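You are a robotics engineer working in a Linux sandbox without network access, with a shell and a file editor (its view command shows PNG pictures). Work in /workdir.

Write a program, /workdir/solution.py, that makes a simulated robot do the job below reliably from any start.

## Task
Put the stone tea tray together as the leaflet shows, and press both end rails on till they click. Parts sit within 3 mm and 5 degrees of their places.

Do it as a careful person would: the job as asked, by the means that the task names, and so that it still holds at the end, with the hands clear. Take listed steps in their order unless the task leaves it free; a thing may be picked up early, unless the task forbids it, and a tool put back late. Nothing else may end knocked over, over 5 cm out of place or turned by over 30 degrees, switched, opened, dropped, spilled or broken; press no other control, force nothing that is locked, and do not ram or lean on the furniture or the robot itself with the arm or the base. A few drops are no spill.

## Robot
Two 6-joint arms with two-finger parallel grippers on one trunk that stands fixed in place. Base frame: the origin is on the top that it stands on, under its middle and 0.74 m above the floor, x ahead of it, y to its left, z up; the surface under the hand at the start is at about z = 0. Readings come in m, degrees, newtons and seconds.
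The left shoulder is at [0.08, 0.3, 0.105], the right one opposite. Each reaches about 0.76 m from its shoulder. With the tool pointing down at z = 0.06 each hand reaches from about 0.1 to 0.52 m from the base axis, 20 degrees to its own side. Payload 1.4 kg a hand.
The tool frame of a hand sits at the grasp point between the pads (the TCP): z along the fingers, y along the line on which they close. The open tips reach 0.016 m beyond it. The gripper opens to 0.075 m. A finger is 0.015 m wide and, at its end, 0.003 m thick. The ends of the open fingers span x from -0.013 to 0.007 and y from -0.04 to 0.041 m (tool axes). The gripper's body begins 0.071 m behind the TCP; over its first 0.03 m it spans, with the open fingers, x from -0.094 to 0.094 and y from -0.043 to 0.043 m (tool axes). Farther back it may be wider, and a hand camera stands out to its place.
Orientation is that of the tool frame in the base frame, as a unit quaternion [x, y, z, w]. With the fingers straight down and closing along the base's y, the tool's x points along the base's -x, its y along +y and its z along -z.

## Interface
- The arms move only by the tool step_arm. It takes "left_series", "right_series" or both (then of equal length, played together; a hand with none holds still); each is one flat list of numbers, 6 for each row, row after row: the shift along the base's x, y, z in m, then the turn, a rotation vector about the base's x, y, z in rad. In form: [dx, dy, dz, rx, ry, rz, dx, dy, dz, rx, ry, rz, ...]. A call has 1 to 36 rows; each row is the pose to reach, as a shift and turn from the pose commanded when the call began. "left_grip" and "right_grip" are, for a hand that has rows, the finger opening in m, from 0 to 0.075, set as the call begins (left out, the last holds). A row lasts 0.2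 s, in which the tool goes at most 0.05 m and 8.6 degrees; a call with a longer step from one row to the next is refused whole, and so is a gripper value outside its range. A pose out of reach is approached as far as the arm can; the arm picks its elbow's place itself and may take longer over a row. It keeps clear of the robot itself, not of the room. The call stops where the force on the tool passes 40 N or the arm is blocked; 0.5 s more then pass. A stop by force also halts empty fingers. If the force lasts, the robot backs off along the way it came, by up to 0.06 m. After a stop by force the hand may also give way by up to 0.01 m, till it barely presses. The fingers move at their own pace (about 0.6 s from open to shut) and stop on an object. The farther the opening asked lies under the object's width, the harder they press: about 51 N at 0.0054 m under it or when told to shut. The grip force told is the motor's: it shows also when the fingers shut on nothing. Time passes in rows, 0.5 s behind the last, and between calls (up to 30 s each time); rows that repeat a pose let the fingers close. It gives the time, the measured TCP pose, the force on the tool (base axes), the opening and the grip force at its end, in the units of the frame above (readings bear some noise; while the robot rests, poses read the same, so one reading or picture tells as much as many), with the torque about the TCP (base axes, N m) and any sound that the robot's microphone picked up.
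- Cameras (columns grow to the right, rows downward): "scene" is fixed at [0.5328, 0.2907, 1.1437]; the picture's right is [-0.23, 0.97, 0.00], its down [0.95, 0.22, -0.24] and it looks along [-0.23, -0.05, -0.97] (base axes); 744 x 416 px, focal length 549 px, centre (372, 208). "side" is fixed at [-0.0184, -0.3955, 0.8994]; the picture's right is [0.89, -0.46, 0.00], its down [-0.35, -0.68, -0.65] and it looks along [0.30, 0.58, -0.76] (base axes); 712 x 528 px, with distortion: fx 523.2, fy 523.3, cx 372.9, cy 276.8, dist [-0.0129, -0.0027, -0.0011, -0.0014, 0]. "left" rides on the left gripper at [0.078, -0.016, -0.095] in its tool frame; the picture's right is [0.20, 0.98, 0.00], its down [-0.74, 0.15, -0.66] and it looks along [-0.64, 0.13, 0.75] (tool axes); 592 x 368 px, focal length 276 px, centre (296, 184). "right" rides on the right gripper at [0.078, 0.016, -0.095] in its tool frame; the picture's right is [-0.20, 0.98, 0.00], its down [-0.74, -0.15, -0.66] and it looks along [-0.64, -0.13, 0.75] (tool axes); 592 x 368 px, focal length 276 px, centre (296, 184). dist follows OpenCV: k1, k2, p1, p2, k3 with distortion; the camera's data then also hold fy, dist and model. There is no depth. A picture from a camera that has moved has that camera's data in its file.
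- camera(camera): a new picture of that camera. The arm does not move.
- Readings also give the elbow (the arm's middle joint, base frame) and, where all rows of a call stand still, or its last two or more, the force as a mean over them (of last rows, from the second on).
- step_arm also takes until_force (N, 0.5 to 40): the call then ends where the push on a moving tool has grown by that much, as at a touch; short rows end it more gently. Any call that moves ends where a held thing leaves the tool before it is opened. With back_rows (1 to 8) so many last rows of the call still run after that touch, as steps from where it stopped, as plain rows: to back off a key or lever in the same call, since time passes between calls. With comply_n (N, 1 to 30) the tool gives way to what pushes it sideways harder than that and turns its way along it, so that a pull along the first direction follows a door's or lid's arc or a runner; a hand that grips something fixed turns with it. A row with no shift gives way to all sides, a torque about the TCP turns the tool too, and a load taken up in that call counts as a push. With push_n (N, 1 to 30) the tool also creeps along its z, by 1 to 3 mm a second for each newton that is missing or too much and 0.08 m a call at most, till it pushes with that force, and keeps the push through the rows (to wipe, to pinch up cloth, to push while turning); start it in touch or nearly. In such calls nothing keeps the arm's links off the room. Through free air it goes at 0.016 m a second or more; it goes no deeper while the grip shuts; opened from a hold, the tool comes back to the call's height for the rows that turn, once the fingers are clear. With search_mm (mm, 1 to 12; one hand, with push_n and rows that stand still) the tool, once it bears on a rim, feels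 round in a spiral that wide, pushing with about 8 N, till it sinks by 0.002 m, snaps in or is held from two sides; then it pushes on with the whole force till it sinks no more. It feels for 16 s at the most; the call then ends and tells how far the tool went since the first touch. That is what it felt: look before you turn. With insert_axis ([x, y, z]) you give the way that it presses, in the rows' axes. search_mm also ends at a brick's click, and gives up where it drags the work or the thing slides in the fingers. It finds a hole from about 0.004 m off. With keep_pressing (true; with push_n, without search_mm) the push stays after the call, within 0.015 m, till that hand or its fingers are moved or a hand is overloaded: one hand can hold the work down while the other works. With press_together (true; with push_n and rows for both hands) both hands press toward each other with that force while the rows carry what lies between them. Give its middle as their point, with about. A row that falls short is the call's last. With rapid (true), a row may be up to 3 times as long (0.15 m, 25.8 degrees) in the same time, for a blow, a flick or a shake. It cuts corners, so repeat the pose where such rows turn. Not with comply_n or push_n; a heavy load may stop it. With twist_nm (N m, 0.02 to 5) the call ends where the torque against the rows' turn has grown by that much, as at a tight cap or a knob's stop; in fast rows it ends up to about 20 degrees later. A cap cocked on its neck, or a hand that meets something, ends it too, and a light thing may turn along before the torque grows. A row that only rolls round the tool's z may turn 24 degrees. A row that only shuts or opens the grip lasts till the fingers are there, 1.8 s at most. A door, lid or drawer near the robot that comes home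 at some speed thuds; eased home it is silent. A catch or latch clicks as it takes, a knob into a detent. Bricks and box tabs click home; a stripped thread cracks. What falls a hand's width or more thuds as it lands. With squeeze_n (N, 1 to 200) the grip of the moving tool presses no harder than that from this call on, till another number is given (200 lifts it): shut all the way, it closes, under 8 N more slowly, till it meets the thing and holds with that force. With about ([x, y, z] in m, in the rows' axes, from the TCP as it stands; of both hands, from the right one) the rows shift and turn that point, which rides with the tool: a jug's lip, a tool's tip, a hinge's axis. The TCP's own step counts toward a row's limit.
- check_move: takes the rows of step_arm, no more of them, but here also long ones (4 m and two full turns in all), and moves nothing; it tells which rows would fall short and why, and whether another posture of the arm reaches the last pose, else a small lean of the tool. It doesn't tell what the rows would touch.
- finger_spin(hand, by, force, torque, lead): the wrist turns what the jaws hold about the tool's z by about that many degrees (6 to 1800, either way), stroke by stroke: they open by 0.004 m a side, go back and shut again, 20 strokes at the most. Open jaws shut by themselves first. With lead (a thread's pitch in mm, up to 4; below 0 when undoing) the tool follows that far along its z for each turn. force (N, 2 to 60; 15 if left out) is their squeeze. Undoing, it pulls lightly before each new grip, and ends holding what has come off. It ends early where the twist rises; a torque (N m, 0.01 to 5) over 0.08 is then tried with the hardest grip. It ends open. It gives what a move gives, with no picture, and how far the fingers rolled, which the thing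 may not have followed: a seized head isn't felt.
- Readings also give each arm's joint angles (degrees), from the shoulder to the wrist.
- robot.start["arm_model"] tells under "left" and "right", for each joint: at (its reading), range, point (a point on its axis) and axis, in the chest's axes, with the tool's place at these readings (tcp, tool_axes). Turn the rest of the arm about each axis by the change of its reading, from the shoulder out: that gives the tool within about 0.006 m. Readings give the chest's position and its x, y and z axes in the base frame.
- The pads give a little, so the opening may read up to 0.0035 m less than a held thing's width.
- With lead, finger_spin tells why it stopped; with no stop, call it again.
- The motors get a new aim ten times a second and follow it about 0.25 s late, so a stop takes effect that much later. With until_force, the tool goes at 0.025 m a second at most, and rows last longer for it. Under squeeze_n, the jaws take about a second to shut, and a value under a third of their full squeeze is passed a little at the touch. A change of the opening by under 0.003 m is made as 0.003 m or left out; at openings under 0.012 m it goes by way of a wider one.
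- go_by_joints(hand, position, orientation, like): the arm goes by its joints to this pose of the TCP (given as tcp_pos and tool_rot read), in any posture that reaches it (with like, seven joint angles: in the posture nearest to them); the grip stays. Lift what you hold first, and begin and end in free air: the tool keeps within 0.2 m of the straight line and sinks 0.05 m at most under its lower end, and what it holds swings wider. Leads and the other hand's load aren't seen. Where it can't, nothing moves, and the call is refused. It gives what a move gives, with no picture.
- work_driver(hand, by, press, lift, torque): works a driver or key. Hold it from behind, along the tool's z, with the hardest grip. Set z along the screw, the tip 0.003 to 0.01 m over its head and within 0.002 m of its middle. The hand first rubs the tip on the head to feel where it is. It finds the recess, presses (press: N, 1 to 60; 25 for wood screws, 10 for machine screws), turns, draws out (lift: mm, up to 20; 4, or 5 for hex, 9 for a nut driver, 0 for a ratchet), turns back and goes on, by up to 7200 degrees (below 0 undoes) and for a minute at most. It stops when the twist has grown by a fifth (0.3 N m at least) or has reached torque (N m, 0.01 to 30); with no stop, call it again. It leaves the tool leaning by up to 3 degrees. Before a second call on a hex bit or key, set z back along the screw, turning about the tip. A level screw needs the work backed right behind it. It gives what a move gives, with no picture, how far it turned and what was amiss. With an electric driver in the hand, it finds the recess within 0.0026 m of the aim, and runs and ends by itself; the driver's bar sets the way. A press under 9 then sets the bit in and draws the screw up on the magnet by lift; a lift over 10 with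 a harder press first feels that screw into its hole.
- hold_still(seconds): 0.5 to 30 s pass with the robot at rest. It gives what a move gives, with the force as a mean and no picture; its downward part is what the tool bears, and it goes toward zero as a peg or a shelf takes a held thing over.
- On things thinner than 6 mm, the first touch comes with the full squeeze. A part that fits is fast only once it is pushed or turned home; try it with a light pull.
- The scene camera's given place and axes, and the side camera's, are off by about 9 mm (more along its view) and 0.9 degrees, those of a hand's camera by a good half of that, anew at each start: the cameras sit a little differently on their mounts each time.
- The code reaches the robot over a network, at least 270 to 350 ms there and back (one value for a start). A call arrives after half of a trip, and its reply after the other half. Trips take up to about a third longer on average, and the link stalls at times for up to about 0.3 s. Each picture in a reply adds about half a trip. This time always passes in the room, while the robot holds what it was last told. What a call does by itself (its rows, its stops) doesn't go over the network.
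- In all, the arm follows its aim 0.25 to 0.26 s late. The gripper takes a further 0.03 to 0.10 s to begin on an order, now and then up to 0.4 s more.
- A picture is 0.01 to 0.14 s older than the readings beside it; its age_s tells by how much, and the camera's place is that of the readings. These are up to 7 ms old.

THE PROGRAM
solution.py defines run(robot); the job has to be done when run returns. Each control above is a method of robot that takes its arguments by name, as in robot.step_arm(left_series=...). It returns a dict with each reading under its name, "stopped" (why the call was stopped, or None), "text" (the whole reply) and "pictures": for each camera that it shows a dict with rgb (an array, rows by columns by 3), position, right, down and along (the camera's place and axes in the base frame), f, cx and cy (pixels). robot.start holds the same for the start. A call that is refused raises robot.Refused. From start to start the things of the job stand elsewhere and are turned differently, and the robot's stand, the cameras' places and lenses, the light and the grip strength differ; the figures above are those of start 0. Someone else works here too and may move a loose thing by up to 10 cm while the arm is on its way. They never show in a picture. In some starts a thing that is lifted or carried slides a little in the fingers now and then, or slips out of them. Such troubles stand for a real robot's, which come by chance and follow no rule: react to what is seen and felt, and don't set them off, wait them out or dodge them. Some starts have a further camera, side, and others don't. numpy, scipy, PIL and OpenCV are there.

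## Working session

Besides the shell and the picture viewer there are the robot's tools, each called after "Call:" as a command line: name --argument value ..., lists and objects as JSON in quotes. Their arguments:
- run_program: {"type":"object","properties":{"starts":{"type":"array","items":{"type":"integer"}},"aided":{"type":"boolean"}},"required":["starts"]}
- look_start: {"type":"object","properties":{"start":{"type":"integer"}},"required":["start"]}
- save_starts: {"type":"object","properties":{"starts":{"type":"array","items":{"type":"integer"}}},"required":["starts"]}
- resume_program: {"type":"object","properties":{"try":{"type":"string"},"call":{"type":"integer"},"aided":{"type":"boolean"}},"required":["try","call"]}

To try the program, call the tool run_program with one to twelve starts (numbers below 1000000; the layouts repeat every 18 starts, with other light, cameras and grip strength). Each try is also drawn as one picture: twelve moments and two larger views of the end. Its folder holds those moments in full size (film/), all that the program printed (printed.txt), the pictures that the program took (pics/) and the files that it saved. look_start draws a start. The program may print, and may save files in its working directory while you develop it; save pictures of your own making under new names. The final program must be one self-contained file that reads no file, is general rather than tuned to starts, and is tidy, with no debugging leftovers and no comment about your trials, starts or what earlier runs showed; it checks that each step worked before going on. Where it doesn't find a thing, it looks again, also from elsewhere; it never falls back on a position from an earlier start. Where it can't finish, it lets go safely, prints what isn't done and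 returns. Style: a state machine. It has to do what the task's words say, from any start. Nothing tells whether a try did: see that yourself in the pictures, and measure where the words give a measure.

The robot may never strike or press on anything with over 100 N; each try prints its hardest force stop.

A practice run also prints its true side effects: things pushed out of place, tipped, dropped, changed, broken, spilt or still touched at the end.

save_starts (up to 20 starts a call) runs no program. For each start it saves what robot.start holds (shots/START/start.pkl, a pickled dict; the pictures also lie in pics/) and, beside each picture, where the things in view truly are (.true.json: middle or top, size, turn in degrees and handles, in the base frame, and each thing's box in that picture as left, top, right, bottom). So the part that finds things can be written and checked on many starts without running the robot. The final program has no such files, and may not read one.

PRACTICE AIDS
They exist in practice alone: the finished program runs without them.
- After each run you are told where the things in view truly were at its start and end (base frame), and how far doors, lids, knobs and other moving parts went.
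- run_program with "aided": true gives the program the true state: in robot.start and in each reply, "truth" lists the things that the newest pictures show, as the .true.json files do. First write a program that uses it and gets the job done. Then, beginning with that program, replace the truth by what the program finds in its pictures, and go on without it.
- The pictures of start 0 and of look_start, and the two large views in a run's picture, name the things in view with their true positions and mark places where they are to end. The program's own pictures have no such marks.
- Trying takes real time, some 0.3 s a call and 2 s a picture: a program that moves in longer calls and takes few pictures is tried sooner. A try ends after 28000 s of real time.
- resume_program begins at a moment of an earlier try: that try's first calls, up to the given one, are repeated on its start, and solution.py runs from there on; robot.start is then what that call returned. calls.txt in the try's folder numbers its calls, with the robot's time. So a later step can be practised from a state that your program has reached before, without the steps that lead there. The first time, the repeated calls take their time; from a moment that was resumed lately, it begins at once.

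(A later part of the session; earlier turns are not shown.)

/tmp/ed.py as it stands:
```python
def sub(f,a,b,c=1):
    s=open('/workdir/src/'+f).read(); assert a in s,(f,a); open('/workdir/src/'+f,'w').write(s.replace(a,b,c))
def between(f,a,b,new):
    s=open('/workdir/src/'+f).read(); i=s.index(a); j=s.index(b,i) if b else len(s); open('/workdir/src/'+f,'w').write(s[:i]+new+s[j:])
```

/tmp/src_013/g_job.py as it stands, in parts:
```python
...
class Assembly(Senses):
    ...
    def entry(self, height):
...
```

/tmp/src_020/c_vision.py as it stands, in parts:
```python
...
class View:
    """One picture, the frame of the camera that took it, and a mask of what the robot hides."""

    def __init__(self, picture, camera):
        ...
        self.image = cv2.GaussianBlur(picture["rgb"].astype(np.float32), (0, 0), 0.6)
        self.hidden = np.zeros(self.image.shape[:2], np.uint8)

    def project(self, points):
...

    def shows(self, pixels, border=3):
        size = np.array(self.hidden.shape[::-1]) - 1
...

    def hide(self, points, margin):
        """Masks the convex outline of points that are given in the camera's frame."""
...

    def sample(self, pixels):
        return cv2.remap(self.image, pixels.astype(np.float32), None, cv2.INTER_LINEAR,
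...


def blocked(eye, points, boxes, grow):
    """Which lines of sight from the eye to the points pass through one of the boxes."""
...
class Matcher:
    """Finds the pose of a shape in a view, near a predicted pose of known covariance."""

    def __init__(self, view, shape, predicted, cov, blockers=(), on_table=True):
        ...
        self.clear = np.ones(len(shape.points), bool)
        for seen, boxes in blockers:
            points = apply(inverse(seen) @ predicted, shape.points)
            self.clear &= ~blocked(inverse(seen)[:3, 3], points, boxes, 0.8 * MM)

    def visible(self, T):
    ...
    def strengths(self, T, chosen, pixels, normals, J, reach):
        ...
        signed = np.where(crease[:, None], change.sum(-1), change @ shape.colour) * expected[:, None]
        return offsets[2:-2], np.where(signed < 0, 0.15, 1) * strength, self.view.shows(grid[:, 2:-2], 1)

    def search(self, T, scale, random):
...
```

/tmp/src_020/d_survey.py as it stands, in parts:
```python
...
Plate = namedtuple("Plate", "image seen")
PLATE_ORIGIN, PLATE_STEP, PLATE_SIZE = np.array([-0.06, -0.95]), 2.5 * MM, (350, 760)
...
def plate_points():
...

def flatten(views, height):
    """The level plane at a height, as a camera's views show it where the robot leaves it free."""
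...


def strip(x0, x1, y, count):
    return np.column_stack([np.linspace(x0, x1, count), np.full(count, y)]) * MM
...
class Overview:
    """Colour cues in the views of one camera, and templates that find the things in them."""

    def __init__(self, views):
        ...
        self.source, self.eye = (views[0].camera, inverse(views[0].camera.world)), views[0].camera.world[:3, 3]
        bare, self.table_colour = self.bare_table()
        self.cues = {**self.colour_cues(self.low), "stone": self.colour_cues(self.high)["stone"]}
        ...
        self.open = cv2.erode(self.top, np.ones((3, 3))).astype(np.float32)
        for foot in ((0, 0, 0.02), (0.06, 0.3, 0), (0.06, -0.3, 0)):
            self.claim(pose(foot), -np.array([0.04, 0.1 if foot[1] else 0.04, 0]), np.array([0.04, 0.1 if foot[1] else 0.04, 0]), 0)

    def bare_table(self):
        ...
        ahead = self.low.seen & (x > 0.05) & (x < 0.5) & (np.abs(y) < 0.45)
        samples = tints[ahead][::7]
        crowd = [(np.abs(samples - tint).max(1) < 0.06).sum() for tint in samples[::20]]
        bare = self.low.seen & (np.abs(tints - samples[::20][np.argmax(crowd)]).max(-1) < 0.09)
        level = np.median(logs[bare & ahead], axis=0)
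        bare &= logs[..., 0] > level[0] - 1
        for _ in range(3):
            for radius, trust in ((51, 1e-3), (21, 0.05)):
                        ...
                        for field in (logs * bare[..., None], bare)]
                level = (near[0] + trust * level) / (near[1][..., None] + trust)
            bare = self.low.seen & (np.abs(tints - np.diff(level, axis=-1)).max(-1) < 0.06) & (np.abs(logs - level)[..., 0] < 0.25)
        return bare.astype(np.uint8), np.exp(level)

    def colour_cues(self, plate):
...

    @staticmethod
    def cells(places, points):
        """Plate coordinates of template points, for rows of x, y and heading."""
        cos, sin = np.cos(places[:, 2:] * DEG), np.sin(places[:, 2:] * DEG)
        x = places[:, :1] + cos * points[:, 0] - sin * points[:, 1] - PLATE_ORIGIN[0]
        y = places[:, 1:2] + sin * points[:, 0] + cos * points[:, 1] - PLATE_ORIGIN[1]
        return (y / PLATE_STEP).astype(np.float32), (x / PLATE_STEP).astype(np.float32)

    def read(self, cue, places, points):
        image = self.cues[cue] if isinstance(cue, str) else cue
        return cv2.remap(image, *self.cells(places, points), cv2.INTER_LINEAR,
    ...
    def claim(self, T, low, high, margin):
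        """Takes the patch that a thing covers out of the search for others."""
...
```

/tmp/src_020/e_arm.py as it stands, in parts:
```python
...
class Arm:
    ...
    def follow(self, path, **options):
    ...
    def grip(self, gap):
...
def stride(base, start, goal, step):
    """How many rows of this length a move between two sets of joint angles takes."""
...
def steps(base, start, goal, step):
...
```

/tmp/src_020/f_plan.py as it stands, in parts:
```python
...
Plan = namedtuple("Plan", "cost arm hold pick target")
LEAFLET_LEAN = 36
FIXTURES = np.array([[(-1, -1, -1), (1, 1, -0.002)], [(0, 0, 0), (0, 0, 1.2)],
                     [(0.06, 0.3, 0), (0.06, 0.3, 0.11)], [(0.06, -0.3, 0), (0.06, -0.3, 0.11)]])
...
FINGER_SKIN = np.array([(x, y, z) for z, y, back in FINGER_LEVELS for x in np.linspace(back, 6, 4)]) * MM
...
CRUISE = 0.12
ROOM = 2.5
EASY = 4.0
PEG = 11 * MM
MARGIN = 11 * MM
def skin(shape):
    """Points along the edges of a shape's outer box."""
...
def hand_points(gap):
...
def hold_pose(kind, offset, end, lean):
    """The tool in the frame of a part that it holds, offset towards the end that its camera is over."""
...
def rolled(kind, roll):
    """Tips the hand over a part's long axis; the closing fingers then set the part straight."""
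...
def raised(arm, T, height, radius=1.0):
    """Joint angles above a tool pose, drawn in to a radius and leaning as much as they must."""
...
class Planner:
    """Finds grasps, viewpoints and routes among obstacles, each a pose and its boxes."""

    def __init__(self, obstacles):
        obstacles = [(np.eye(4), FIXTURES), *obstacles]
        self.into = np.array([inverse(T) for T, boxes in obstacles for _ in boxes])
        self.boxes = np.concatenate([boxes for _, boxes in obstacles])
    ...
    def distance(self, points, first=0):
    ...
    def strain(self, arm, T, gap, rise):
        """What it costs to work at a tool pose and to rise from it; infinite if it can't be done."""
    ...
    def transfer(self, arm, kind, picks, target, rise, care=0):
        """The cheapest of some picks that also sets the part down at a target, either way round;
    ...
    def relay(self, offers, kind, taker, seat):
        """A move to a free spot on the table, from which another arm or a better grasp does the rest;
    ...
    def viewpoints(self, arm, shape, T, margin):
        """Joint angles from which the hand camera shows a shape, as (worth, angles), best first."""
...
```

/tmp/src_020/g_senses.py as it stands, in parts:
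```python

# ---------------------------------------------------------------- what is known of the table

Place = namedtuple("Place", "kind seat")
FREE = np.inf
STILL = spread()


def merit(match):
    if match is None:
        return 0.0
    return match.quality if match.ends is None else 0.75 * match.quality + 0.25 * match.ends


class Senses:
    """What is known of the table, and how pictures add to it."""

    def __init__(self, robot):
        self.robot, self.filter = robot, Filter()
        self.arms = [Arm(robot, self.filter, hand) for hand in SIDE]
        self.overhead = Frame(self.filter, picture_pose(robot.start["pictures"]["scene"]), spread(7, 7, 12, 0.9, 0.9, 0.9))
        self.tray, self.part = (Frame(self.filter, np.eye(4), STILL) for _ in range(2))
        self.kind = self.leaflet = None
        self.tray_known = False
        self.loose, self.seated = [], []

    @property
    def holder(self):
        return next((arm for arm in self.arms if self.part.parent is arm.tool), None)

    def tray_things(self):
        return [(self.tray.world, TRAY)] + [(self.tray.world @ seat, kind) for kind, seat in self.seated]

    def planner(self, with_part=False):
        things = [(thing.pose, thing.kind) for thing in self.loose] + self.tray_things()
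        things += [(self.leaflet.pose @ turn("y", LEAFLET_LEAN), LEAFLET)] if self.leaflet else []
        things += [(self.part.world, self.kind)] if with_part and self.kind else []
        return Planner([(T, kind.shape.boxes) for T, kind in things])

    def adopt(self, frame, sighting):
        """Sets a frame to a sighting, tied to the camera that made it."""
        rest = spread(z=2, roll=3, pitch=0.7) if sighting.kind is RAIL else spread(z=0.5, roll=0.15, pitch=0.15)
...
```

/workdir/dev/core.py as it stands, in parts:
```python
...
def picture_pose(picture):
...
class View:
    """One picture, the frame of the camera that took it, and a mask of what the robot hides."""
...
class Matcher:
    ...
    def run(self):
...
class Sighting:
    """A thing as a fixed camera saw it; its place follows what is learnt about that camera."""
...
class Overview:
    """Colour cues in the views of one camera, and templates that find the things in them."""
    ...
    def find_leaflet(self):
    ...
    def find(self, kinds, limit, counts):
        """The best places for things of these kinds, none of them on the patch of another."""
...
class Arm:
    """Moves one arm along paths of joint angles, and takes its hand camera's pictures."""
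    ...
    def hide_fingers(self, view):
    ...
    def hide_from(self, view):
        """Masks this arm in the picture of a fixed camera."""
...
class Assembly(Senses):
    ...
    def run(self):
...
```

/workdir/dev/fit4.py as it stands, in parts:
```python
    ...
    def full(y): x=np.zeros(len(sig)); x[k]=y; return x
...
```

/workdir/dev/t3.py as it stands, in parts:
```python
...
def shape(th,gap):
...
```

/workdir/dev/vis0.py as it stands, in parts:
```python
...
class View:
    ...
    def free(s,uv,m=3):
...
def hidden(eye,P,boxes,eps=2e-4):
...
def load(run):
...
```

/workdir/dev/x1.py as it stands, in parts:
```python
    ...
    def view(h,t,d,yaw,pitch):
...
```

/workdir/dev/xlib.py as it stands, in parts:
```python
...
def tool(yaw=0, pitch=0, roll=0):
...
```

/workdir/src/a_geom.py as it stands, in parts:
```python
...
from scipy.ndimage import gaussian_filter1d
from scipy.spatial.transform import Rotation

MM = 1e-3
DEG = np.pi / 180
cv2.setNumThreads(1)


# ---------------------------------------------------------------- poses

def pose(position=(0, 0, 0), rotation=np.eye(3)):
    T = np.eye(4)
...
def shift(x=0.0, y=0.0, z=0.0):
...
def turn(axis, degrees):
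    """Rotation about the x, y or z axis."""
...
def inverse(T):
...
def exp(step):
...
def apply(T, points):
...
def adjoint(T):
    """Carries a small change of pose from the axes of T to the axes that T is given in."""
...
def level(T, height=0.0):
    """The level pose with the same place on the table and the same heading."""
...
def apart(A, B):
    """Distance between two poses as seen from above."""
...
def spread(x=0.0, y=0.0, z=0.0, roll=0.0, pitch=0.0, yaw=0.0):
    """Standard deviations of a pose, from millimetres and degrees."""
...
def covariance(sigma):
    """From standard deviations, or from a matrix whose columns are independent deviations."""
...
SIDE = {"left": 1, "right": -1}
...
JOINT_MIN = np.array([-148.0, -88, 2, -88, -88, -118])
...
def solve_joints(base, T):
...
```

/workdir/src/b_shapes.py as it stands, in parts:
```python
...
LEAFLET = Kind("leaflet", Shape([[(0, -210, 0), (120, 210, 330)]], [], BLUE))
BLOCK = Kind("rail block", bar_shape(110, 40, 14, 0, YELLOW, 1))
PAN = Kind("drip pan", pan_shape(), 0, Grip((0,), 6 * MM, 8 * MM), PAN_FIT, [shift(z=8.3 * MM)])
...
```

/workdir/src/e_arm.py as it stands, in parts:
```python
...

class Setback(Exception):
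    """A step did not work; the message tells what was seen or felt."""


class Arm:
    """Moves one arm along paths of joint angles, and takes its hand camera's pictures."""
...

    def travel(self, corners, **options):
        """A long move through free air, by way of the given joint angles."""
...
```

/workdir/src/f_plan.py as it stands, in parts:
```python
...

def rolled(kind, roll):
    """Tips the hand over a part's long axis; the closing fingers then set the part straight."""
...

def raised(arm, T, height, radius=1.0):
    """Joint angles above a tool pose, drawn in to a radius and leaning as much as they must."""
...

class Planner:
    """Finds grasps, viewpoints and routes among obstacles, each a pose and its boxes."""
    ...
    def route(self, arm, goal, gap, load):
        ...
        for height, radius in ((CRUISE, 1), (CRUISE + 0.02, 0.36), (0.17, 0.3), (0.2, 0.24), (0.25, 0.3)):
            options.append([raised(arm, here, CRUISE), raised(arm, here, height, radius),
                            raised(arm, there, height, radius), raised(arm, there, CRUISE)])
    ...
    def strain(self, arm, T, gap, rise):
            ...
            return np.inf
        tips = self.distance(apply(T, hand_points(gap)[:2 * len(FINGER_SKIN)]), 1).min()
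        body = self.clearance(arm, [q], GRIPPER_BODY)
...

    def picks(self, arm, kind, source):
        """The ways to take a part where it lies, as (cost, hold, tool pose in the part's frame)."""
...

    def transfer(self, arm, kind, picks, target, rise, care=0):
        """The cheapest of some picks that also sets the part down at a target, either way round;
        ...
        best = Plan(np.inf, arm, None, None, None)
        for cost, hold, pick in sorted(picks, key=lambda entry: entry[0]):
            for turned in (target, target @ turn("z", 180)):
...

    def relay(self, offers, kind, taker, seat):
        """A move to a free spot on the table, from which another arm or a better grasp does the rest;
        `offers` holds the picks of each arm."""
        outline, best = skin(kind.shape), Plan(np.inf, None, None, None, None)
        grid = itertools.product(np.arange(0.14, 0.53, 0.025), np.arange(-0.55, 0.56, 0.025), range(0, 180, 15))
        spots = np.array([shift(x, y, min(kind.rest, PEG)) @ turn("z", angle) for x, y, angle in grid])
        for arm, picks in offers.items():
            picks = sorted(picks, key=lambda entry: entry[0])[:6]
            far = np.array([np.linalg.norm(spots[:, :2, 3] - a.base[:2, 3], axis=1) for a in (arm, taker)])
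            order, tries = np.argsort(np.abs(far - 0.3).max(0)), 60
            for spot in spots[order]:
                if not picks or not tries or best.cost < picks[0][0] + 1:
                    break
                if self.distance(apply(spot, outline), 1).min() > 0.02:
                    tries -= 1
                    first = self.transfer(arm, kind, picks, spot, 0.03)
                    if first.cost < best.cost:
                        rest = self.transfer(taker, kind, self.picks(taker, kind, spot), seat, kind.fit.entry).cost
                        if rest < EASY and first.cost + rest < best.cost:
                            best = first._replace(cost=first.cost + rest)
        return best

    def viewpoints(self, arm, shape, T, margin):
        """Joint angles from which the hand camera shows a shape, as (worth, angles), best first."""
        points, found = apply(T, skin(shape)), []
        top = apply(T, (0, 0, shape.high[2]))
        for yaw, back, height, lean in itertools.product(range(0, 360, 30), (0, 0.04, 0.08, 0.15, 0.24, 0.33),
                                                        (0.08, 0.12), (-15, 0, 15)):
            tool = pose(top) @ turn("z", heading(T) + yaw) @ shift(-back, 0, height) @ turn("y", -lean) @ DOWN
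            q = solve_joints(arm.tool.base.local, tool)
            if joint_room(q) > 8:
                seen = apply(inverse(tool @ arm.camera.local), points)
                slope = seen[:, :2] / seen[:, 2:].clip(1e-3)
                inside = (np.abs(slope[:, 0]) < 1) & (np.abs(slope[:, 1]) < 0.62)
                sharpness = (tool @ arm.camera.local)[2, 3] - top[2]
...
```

```bash
cd /workdir; cat > /tmp/e1.py <<'EOF'
exec(open('/tmp/ed.py').read())
# Setback to the top
sub('e_arm.py','''class Setback(Exception):
    """A step did not work; the message tells what was seen or felt."""


''','')
sub('a_geom.py','''cv2.setNumThreads(1)
''','''cv2.setNumThreads(1)


class Setback(Exception):
    """A step did not work; the message tells what was seen or felt."""
''')
# shapes
sub('b_shapes.py','''BLOCK = Kind(''','''WALL = Kind("tray wall", Shape([[(-88, -7, 0), (88, 7, 54)]], [], RED), 0, Grip((0, 40 * MM, -40 * MM), 40 * MM, 14 * MM))
WALLS = [shift(y=s * 95 * MM) for s in SIGNS] + crosswise(128, 0)
BLOCK = Kind(''')
# vision
sub('c_vision.py','''    """One picture, the frame of the camera that took it, and a mask of what the robot hides."""
''','''    """One picture, the frame of the camera that took it, and masks of what the robot hides in it
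    and of the edges that are already explained."""
''')
sub('c_vision.py','''        self.hidden = np.zeros(self.image.shape[:2], np.uint8)
''','''        self.hidden, self.explained = np.zeros((2, *self.image.shape[:2]), np.uint8)
''')
between('c_vision.py','    def shows(self','    def hide(self','''    @staticmethod
    def unmarked(mask, pixels):
        index = np.clip(pixels, 0, np.array(mask.shape[::-1]) - 1).round().astype(int)
        return mask[index[..., 1], index[..., 0]] == 0

    def shows(self, pixels, border=3):
        inside = ((pixels > border) & (pixels < np.array(self.hidden.shape[::-1]) - 1 - border)).all(-1)
        return inside & self.unmarked(self.hidden, pixels)

''')
sub('c_vision.py','''    def sample(self, pixels):''','''    def explain(self, T, shape, blockers):
        """Marks the edges of a known thing, so that they aren't taken for those of another."""
        T = inverse(self.camera.world) @ T
        chosen = Matcher(self, shape, T, 0, blockers).visible(T)
        ends = [self.project(apply(T, shape.points + s * 4.5 * MM * shape.directions)[chosen]) for s in SIGNS]
        cv2.polylines(self.explained, list(np.stack(ends, 1).round().astype(np.int32)), False, 1, 2)

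    def sample(self, pixels):''')
sub('c_vision.py','''    """Finds the pose of a shape in a view, near a predicted pose of known covariance."""
''','''    """Finds the pose of a shape in the camera's frame, near a predicted pose of known covariance.
    The blockers are things that may hide it, each as its pose in the base frame and its kind."""
''')
sub('c_vision.py','''        for seen, boxes in blockers:
            points = apply(inverse(seen) @ predicted, shape.points)
            self.clear &= ~blocked(inverse(seen)[:3, 3], points, boxes, 0.8 * MM)
''','''        for T, kind in blockers:
            camera = inverse(T) @ view.camera.world
            self.clear &= ~blocked(camera[:3, 3], apply(camera @ predicted, shape.points), kind.shape.boxes, 0.8 * MM)
''')
sub('c_vision.py','''        return offsets[2:-2], np.where(signed < 0, 0.15, 1) * strength, self.view.shows(grid[:, 2:-2], 1)
''','''        strength *= np.where(signed < 0, 0.15, 1) * self.view.unmarked(self.view.explained, grid[:, 2:-2])
        return offsets[2:-2], strength, self.view.shows(grid[:, 2:-2], 1)
''')
sub('d_survey.py','''        for foot in ((0, 0, 0.02), (0.06, 0.3, 0), (0.06, -0.3, 0)):
            self.claim(pose(foot), -np.array([0.04, 0.1 if foot[1] else 0.04, 0]), np.array([0.04, 0.1 if foot[1] else 0.04, 0]), 0)
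''','''        for foot, size in (((0, 0, 0.02), 0.04), ((0.06, 0.3, 0), 0.1), ((0.06, -0.3, 0), 0.1)):
            self.claim(pose(foot), np.array([-0.04, -size, 0]), np.array([0.04, size, 0]), 0)
''')
sub('d_survey.py','''        samples = tints[ahead][::7]
''','''        if ahead.sum() < 500:
            raise Setback("the table is not in sight")
        samples = tints[ahead][::7]
''')
sub('d_survey.py','''        level = np.median(logs[bare & ahead], axis=0)
        bare &= logs[..., 0] > level[0] - 1
''','''        colour = np.median(logs[bare & ahead], axis=0)
        bare &= logs[..., 0] > colour[0] - 1
''')
sub('d_survey.py','''                level = (near[0] + trust * level) / (near[1][..., None] + trust)
            bare = self.low.seen & (np.abs(tints - np.diff(level, axis=-1)).max(-1) < 0.06) & (np.abs(logs - level)[..., 0] < 0.25)
        return bare.astype(np.uint8), np.exp(level)
''','''                colour = (near[0] + trust * colour) / (near[1][..., None] + trust)
            bare = self.low.seen & (np.abs(tints - np.diff(colour, axis=-1)).max(-1) < 0.06)
            bare &= np.abs(logs - colour)[..., 0] < 0.25
        return bare.astype(np.uint8), np.exp(colour)
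''')
between('d_survey.py','def flatten(','def strip(','''def flatten(view, height):
    """The level plane at a height, as a view shows it where the robot leaves it free."""
    points = apply(inverse(view.camera.world), np.dstack([plate_points(), np.full(PLATE_SIZE, height)]))
    pixels = view.project(points)
    seen = view.shows(pixels, 1) & (points[..., 2] > 0.05)
    return Plate(view.sample(pixels) * seen[..., None], seen)


''')
between('d_survey.py','''    """Colour cues in the views''','        bare, self.table_colour','''    """Colour cues in a view of the table, and templates that find the things in them."""

    def __init__(self, view):
        self.low, self.high = flatten(view, 0.012), flatten(view, 0.05)
        self.source, self.eye = (view.camera, inverse(view.camera.world)), view.camera.world[:3, 3]
''')
# arm
sub('e_arm.py','''    def travel(self, corners''','''    def insist(self, goal):
        """A slow move against a resistance: the command leads by as much as the joints lag."""
        lead = np.zeros(6)
        for aim in [*steps(self.base, self.tool.q, goal, 8 * MM), *[goal] * 8]:
            command = (aim + lead).clip(JOINT_MIN, JOINT_MAX)
            self.follow([*steps(self.base, self.aim, command, 8 * MM), command])
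            lead += 0.7 * (aim - self.tool.q)
            if stride(self.base, self.tool.q, goal, 6 * MM) < 1:
                return

    def travel(self, corners''')
# planner
between('f_plan.py','def rolled(','def raised(','''def holds(kind, offsets, leans=(0, 8, -10, 16, -20, 24, -30, 32)):
    """The ways to hold a part, as (cost, tool pose in its frame)."""
    for offset, end, lean in itertools.product(offsets, (0, 180), leans):
        yield (lean / (10 if lean > 0 else 16)) ** 2 + offsets.index(offset), hold_pose(kind, offset, end, lean)


def rolls(grip):
    """The ways to tip the hand over a part's long axis, so little that the closing fingers set
    the part straight, as (cost, change of the hold)."""
    for roll in (0, 6, -6, 12, -12):
        rise = (grip.width / 2 + 8 * MM) * abs(np.sin(roll * DEG))
        if rise < 3.2 * MM:
            yield abs(roll) / 3, shift(z=grip.depth + rise) @ turn("x", roll) @ shift(z=-grip.depth)


def reach(arm, T):
    """Joint readings for a tool pose, if it is well within the arm's range."""
    q, outward = arm.tool.readings_for(T), (T - arm.base)[:2, 3]
    farther = solve_joints(arm.base, shift(*outward * 8 * MM / np.linalg.norm(outward)) @ T)
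    return q if joint_room(q) > ROOM and joint_room(farther) > 0 else None


def out_of_reach(arm, tray, places):
    """How many of these places in a tray the arm can't serve with a nearly upright hand."""
    return sum(not any(all(reach(arm, shift(z=height) @ tray @ seat @ hold) is not None
                           for height in (0, kind.fit.entry + 0.01))
                       for _, hold in holds(kind, kind.grip.offsets, (0, 8, -10))) for kind, seat in places)


''')
sub('f_plan.py','''class Planner:''','''def lifted(arm, height):
    """Joint angles with the tool at a height above where it is, as straight above it as can be."""
    q, swing = raised(arm, arm.tool.world, height), max(0, height - arm.tool.world[2, 3]) / 0.4 / DEG
    return arm.tool.q - (0, swing, 0, 0, 0, 0) if q is None else q


class Planner:''')
sub('f_plan.py','''            options.append([raised(arm, here, CRUISE), raised(arm, here, height, radius),''','''            options.append([lifted(arm, CRUISE), raised(arm, here, height, radius),''')
sub('f_plan.py','''hand_points(gap)[:2 * len(FINGER_SKIN)]), 1).min()''','''hand_points(gap)[:2 * len(FINGER_SKIN)])).min()''')
between('f_plan.py','    def picks(self','    def transfer(self','''    def picks(self, arm, kind, source, offsets=None):
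        """The ways to take a part where it lies, as (cost, hold, tool pose in the part's frame)."""
        found = []
        for cost, hold in holds(kind, offsets or kind.grip.offsets):
            for extra, roll in rolls(kind.grip):
                total = cost + extra + self.strain(arm, source @ roll @ hold, kind.grip.width + MARGIN, 0.025)
                if total < np.inf:
                    found.append((total, hold, roll @ hold))
                    break
        return sorted(found, key=lambda entry: entry[0])

''')
sub('f_plan.py','''        for cost, hold, pick in sorted(picks, key=lambda entry: entry[0]):''','''        for cost, hold, pick in picks:''')
between('f_plan.py','    def relay(self','    def viewpoints(self','''    def relay(self, offers, kind, taker, seat):
        """A move to a free spot on the table, from which another arm or a better grasp does the rest;
        `offers` holds the picks of each arm, and the seat is None if it is of no account yet."""
        edges, best = skin(kind.shape), Plan(np.inf, None, None, None, None)
        grid = itertools.product(np.arange(0.14, 0.53, 0.025), np.arange(-0.55, 0.56, 0.025), range(0, 180, 15))
        spots = np.array([shift(x, y, min(kind.rest, PEG)) @ turn("z", angle) for x, y, angle in grid])
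        for arm, picks in offers.items():
            far = np.array([np.linalg.norm(spots[:, :2, 3] - a.base[:2, 3], axis=1) for a in (arm, taker)])
            order, tries = np.argsort(np.abs(far - 0.3).max(0)), 60
            for spot in spots[order]:
                if not picks or not tries or best.cost < picks[0][0] + 1:
                    break
                if self.distance(apply(spot, edges), 1).min() > 0.02:
                    tries -= 1
                    first = self.transfer(arm, kind, picks[:6], spot, 0.03)
                    if first.cost < best.cost:
                        again = self.picks(taker, kind, spot)
                        rest = self.transfer(taker, kind, again, spot if seat is None else seat, kind.fit.entry).cost
                        if rest < EASY and first.cost + rest < best.cost:
                            best = first._replace(cost=first.cost + rest)
        return best

    def resting(self, T, shape):
        """The pose in which a shape comes to rest if it falls straight down."""
        x, y = shape.high[:2]
        under = np.array(list(itertools.product(np.linspace(-x, x, 41), np.linspace(-y, y, 5))))
        heights = np.arange(0, 0.07, 2 * MM)
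        solid = [self.distance(apply(level(T, z), np.pad(under, ((0, 0), (0, 1))))) < 1 * MM for z in heights]
        ground = (solid * heights[:, None]).max(0)
        slopes = [(-0.5, 0.5), (-6 * y, 6 * y), (0, None)]
        along, across, height = linprog((0, 0, 1), -np.column_stack([under, np.ones(len(under))]), -ground, bounds=slopes).x
        return level(T, height) @ turn("y", -np.arctan(along) / DEG) @ turn("x", np.arctan(across) / DEG)

''')
sub('a_geom.py','''from scipy.spatial''','''from scipy.optimize import linprog
from scipy.spatial''')
EOF
python3 /tmp/e1.py; grep -n "Overview(\[" dev/*.py src/*.py | cut -c1-150; python3 - <<'EOF'
import json,glob
for s in (4,6):
    for f in sorted(glob.glob(f'/workdir/shots/{s}/pics/*scene*.true.json')):
        t=json.load(open(f)); t=t if isinstance(t,list) else t.get('things',t)
        print(s,[(x['name'][:6],x['centre'][:2],x['yaw']) for x in t if 'tray' in x['name'] or 'pan' in x['name']])
EOF
ls shots | tr '\n' ' '
```

```text
dev/core.py:1360:            for sighting in Overview([view]).find([TRAY], 0.3, {TRAY: 1}):
dev/core.py:1365:        overview = Overview([view])
src/g_senses.py:111:            for sighting in Overview([view]).find([TRAY], 0.3, {TRAY: 1}):
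src/g_senses.py:116:        overview = Overview([view])
4 [('stone ', [0.408, 0.098], -8.0), ('drip p', [0.386, 0.345], 4.0), ('tea tr', [0.684, 0.065], -91.0)]
6 [('stone ', [0.409, -0.203], 5.0), ('drip p', [0.395, 0.036], -2.0)]
0 1 10 11 12 13 14 15 16 17 18 19 2 20 21 22 23 24 25 26 27 28 29 3 30 31 32 33 34 35 4 5 6 7 8 9 
```

```bash
cd /workdir; cat > /tmp/e2.py <<'EOF'
exec(open('/tmp/ed.py').read())
sub('f_plan.py','''    def resting(self''','''    def tray_shift(self, arm, tray, places):
        """The shortest free move of the tray that brings its places within reach, or else the best one."""
        inward, moves = (arm.base - tray)[:3, 3] * (1, 1, 0) * np.sign(apart(arm.base, tray) - 0.3), []
        for length, angle in itertools.product((0.022, 0.032, 0.042), (0, 30, -30, 60, -60)):
            step = apply(turn("z", angle), inward) / np.linalg.norm(inward)
            if self.distance(apply(pose(step * length) @ tray, skin(TRAY.shape)), 1).min() > 12 * MM:
                left = out_of_reach(arm, pose(step * (length - 8 * MM)) @ tray, places)
                moves.append((left, -length if left else length, abs(angle), len(moves), step * length))
        return min(moves)[-1] if moves else None

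    def tray_handle(self, arm, tray, move):
        """The plan to shift the tray by one of its walls: in line with its middle, and with room
        for the wrist to brace itself."""
        best = Plan(np.inf, arm, None, None, None)
        for wall in WALLS:
            for cost, hold, pick in self.picks(arm, WALL, tray @ wall):
                q = reach(arm, pose(move) @ tray @ wall @ pick)
                if q is not None and np.allclose(hold, pick):
                    lever = np.cross((tray @ wall @ pick - tray)[:3, 3], move)[2] / np.linalg.norm(move)
                    cost += abs(lever) / 0.03 + max(0, q[3] - 62) / 3
                    best = Plan(cost, arm, wall, pick, pose(move)) if cost < best.cost else best
        return best

    def resting(self''')
open('/workdir/src/g_senses.py','w').write('''

# ---------------------------------------------------------------- what is known of the table

Place = namedtuple("Place", "kind seat")
FREE = np.inf
STILL = spread()
NUDGED = spread(12, 6, yaw=4)
PERCHED = spread(12, 8, 15, 8, 7, 4)


def merit(match):
    if match is None:
        return 0.0
    return match.quality if match.ends is None else 0.75 * match.quality + 0.25 * match.ends


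def pegs_shown(view, T, shape):
    """Whether a shape at a pose in the camera's frame has its pale pegs there; None if that is not in view."""
    verdicts = []
    for peg in shape.pegs[~blocked(inverse(T)[:3, 3], shape.pegs, shape.boxes, 0)]:
        spots = peg + np.array([(x, y, 0) for x in (-2, 0, 2) for y in (-2, 0, 2)]) * MM
        pixels = view.project(apply(T, np.vstack([spots, (peg[0] * 0.8, 0, shape.high[2])])))
        if view.shows(pixels).all():
            green = view.sample(pixels[None])[0, :, 1]
            verdicts.append(green[:-1].max() > 1.8 * green[-1] + 10)
    return any(verdicts) if verdicts else None


def same_place(A, B):
    """Whether two poses of a bar are about the same, either way round."""
    return (np.abs((inverse(A) @ B)[1, [0, 3]]) < (0.15, 9 * MM)).all() and apart(A, B) < 0.04


class Senses:
    """What is known of the table, and how pictures add to it."""

    def __init__(self, robot):
        self.robot, self.filter = robot, Filter()
        self.arms = [Arm(robot, self.filter, hand) for hand in SIDE]
        scene = picture_pose(robot.start["pictures"]["scene"])
        self.overhead = Frame(self.filter, scene, spread(7, 7, 12, 0.9, 0.9, 0.9))
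        self.tray, self.part = (Frame(self.filter, np.eye(4), STILL) for _ in range(2))
        self.kind = self.leaflet = None
        self.tray_known = False
        self.loose, self.seated, self.refuted = [], [], []

    @property
    def holder(self):
        return next((arm for arm in self.arms if self.part.parent is arm.tool), None)

    def tray_things(self):
        things = [(self.tray.world @ seat, kind) for kind, seat in self.seated]
        return [(self.tray.world, TRAY), *things] if self.tray_known else []

    def loose_things(self):
        things = [(thing.pose, thing.kind) for thing in self.loose]
        return things + ([(self.leaflet.pose @ turn("y", LEAFLET_LEAN), LEAFLET)] if self.leaflet else [])

    def part_things(self):
        return [(self.part.world, self.kind)] if self.kind else []

    def planner(self, with_part=False):
        return Planner(self.loose_things() + self.tray_things() + self.part_things() * with_part)

    def over_tray(self, T):
        return (np.abs((inverse(self.tray.world) @ T)[:2, 3]) < TRAY.shape.high[:2]).all()

    def missing(self, kind):
        """How many parts of a kind are neither seated nor being worked on."""
        taken = [place.kind.name for place in self.seated] + [self.kind and self.kind.name]
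        return len(kind.seats) - taken.count(kind.name)

    def adopt(self, frame, sighting):
        """Sets a frame to a sighting, tied to the camera that made it."""
        rest = spread(z=2, roll=3, pitch=0.7) if sighting.kind is RAIL else spread(z=0.5, roll=0.15, pitch=0.15)
        if sighting.camera is None:
            frame.reset(sighting.pose, rest + spread(4, 4, yaw=2))
            return
        frame.reset(sighting.pose, rest + spread(150, 150, yaw=20))
        x, y, z = (inverse(frame.world) @ sighting.camera.world)[:3, 3]
        rows = np.array([[1, 0, -x / z, 0, 0, 0], [0, 1, -y / z, 0, 0, 0], [0, 0, 0, 0, 0, 1]])
        self.filter.update(rows / [[5 * MM], [3.5 * MM], [1.5 * DEG]] @ frame.against(sighting.camera), np.zeros(3))

    def match(self, view, frame, shape, doubts, blockers, on_table, good):
        """Matches a shape in a view. Each doubt is a way in which the thing may have moved; it is
        tried while the match is not good, and believed where it explains the picture clearly better."""
        J, predicted = frame.against(view.camera), inverse(view.camera.world) @ frame.world
        best = believed = None
        for doubt in doubts:
            if merit(best) < good:
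                cov = J @ self.filter.cov @ J.T + covariance(doubt)
                match = Matcher(view, shape, predicted, cov, blockers, on_table).run()
                if merit(match) > merit(best) + 0.08:
                    best, believed = match, doubt
        return best, believed

    def measure(self, view, frame, shape, doubts, blockers, on_table=True, enough=0.55, good=0.9, news=True):
        """Takes a match in, if it is good enough. A view that is no news counts only if it shows a move."""
        match, believed = self.match(view, frame, shape, doubts, blockers, on_table, good)
        if merit(match) < enough:
            return None
        if news or believed is not doubts[0]:
            frame.loosen(believed)
            self.filter.update(match.rows @ frame.against(view.camera), match.residual)
        return match

    def look(self, arm):
        """A picture from the hand; open fingers in it tell how the camera sits on the gripper."""
        view = arm.look()
        if arm.gap > 0.07:
            J = adjoint(inverse(arm.tool.world)) @ (arm.tool.jacobian() - arm.camera.jacobian())
            match = Matcher(view, finger_shape(arm.gap), inverse(arm.camera.local), J @ self.filter.cov @ J.T).run()
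            if match and match.quality > 0.45 and self.filter.surprise(match.rows @ J / 2, match.residual / 2) < 16:
                self.filter.update(match.rows @ J / 2, match.residual / 2)
        return arm.hide_fingers(view)

    def look_from_above(self):
        view = View(self.robot.camera(camera="scene")["pictures"]["scene"], self.overhead)
        for arm in self.arms:
            arm.hide_from(view)
        return view

    def see_tray(self, view, doubts=(STILL, spread(4, 4, yaw=1.5), spread(35, 35, yaw=8))):
        blockers = self.tray_things()[1:] + self.part_things() + self.loose_things()[len(self.loose):]
        return self.measure(view, self.tray, TRAY.shape, doubts, blockers, enough=0.5, good=0.85)

    def part_on_table(self):
        return self.part.parent is None and not self.over_tray(self.part.world)

    def see_part(self, view, doubts, **limits):
        return self.measure(view, self.part, self.kind.shape, doubts, self.tray_things(), self.part_on_table(), **limits)

    def see_held(self, view, news):
        """Looks whether the part has slid or swivelled between the fingers."""
        pads = adjoint(pose(apply(inverse(self.part.local), (0, 0, 13 * MM))))
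        slides = (STILL, pads * spread(1, 0, 1, 0, 0.5), pads * spread(3, 0, 3, 0, 3), pads * spread(8, 0, 4, 0, 10))
        return self.see_part(view, slides, enough=0.45, good=0.75, news=news)

    def see_neighbours(self, view, T, distance):
        """Puts right where the loose things near a pose lie."""
        for number, thing in enumerate(self.loose):
            if apart(thing.pose, T) < distance:
                cov = covariance(spread(5, 3, 1, 0.5, 0.5, 1.5))
                match = Matcher(view, thing.kind.shape, inverse(view.camera.world) @ thing.pose, cov, self.tray_things()).run()
                if merit(match) > 0.75 and match.ends:
                    self.loose[number] = Sighting(thing.kind, view.camera.world @ match.pose, thing.score)

    def recognise(self, view):
        """Tells in which of its postures a view shows the part, and how well; the part's frame
        stays that of the upright part."""
        trials = []
        for number, (kind, offset) in enumerate(POSTURES[self.kind]):
            self.part.move(offset)
            match, doubt = self.match(view, self.part, kind.shape, (STILL, NUDGED, PERCHED), self.tray_things(),
                                      self.part_on_table(), 0.85)
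            self.part.move(inverse(offset))
            pegs = match and pegs_shown(view, match.pose, kind.shape)
            worth = merit(match) + {True: 0.25, False: -0.25, None: 0}[pegs] - 0.05 * (number > 0) - 0.05 * (doubt is PERCHED)
            trials.append((worth, number, doubt))
            if trials[0][0] > 0.85:
                break
        worth, number, doubt = max(trials, key=lambda trial: trial[0])
        if worth < 0.55:
            return None, worth
        kind, offset = POSTURES[self.kind][number]
        self.part.move(offset)
        self.measure(view, self.part, kind.shape, [doubt], self.tray_things(), self.part_on_table(), enough=0.3)
        self.part.move(inverse(offset))
        return number, worth

    def comb(self, view, kind, T):
        """Finds a part that has fallen near a pose, on the table or on other things."""
        if self.tray_known:
            self.see_tray(view)
        self.see_neighbours(view, T, 0.3)
        for place, known in self.tray_things() + self.loose_things()[:len(self.loose)]:
            view.explain(place, known.shape, [thing for thing in self.tray_things() if thing[1] is not known])
        planner, to_camera, best = self.planner(), inverse(view.camera.world), None
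        for y, yaw, x in itertools.product((0, 25, -25, 50, -50), (0, 20, -20), (0, 45, -45)):
            seed = planner.resting(T @ exp(spread(x, y, yaw=yaw)), kind.shape) @ shift(z=min(kind.rest, PEG / 2))
            cov = covariance(spread(20, 10, 5, 5, 3, 8))
            match = Matcher(view, kind.shape, to_camera @ seed, cov, self.tray_things(), False).run()
            if merit(match) > merit(best) and match.count > 20 and not self.is_refuted(view.camera.world @ match.pose):
                best = match
            if merit(best) > 0.8:
                break
        return Sighting(kind, view.camera.world @ best.pose) if merit(best) > 0.4 else None

    def is_refuted(self, T):
        return any(same_place(T, other) for other in self.refuted)

    def find_tray(self, view):
        for sighting in Overview(view).find([TRAY], 0.3, {TRAY: 1}):
            before = self.tray.world
            self.adopt(self.tray, sighting)
            if self.tray.world[:3, 0] @ before[:3, 0] < 0:
                self.tray.move(turn("z", 180))
            self.tray_known = self.see_tray(view, [STILL]) is not None

    def find_loose(self, overview):
        """The things in an overview that are not known yet."""
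        for T, kind in self.tray_things()[:1] + self.loose_things()[:len(self.loose)]:
            overview.claim(T, kind.shape.low, kind.shape.high, 3 * MM)
        wanted = {BLOCK: 2, **{kind: self.missing(kind) for kind in LEAFLET_STEPS}}
        counts = {kind: count and count + len(self.refuted) - sum(thing.kind is kind for thing in self.loose)
                  for kind, count in wanted.items()}
        groups = (([PAN], 0.5), ([BEARER, PALE_SLAT], 0.45), ([RAIL, DARK_SLAT], 0.35), ([BLOCK], 0.7))
        return [thing for kinds, limit in groups
                for thing in overview.find([kind for kind in kinds if counts[kind] > 0], limit, counts)]

    def survey(self):
        """Finds the tray and all that lies about in a picture of the scene camera."""
        view = self.look_from_above()
        if not (self.tray_known and self.see_tray(view)):
            self.tray_known = False
            self.find_tray(view)
        overview, self.loose = Overview(view), []
        self.leaflet = overview.find_leaflet() or self.leaflet
        self.loose = self.find_loose(overview)
''')
sub('f_plan.py','''among obstacles, each a pose and its boxes."""

    def __init__(self, obstacles):
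        obstacles = [(np.eye(4), FIXTURES), *obstacles]
''','''among things, each a pose and its kind."""

    def __init__(self, things):
        obstacles = [(np.eye(4), FIXTURES), *((T, kind.shape.boxes) for T, kind in things)]
''')
EOF
python3 /tmp/e2.py
```

```text
(no output)
```

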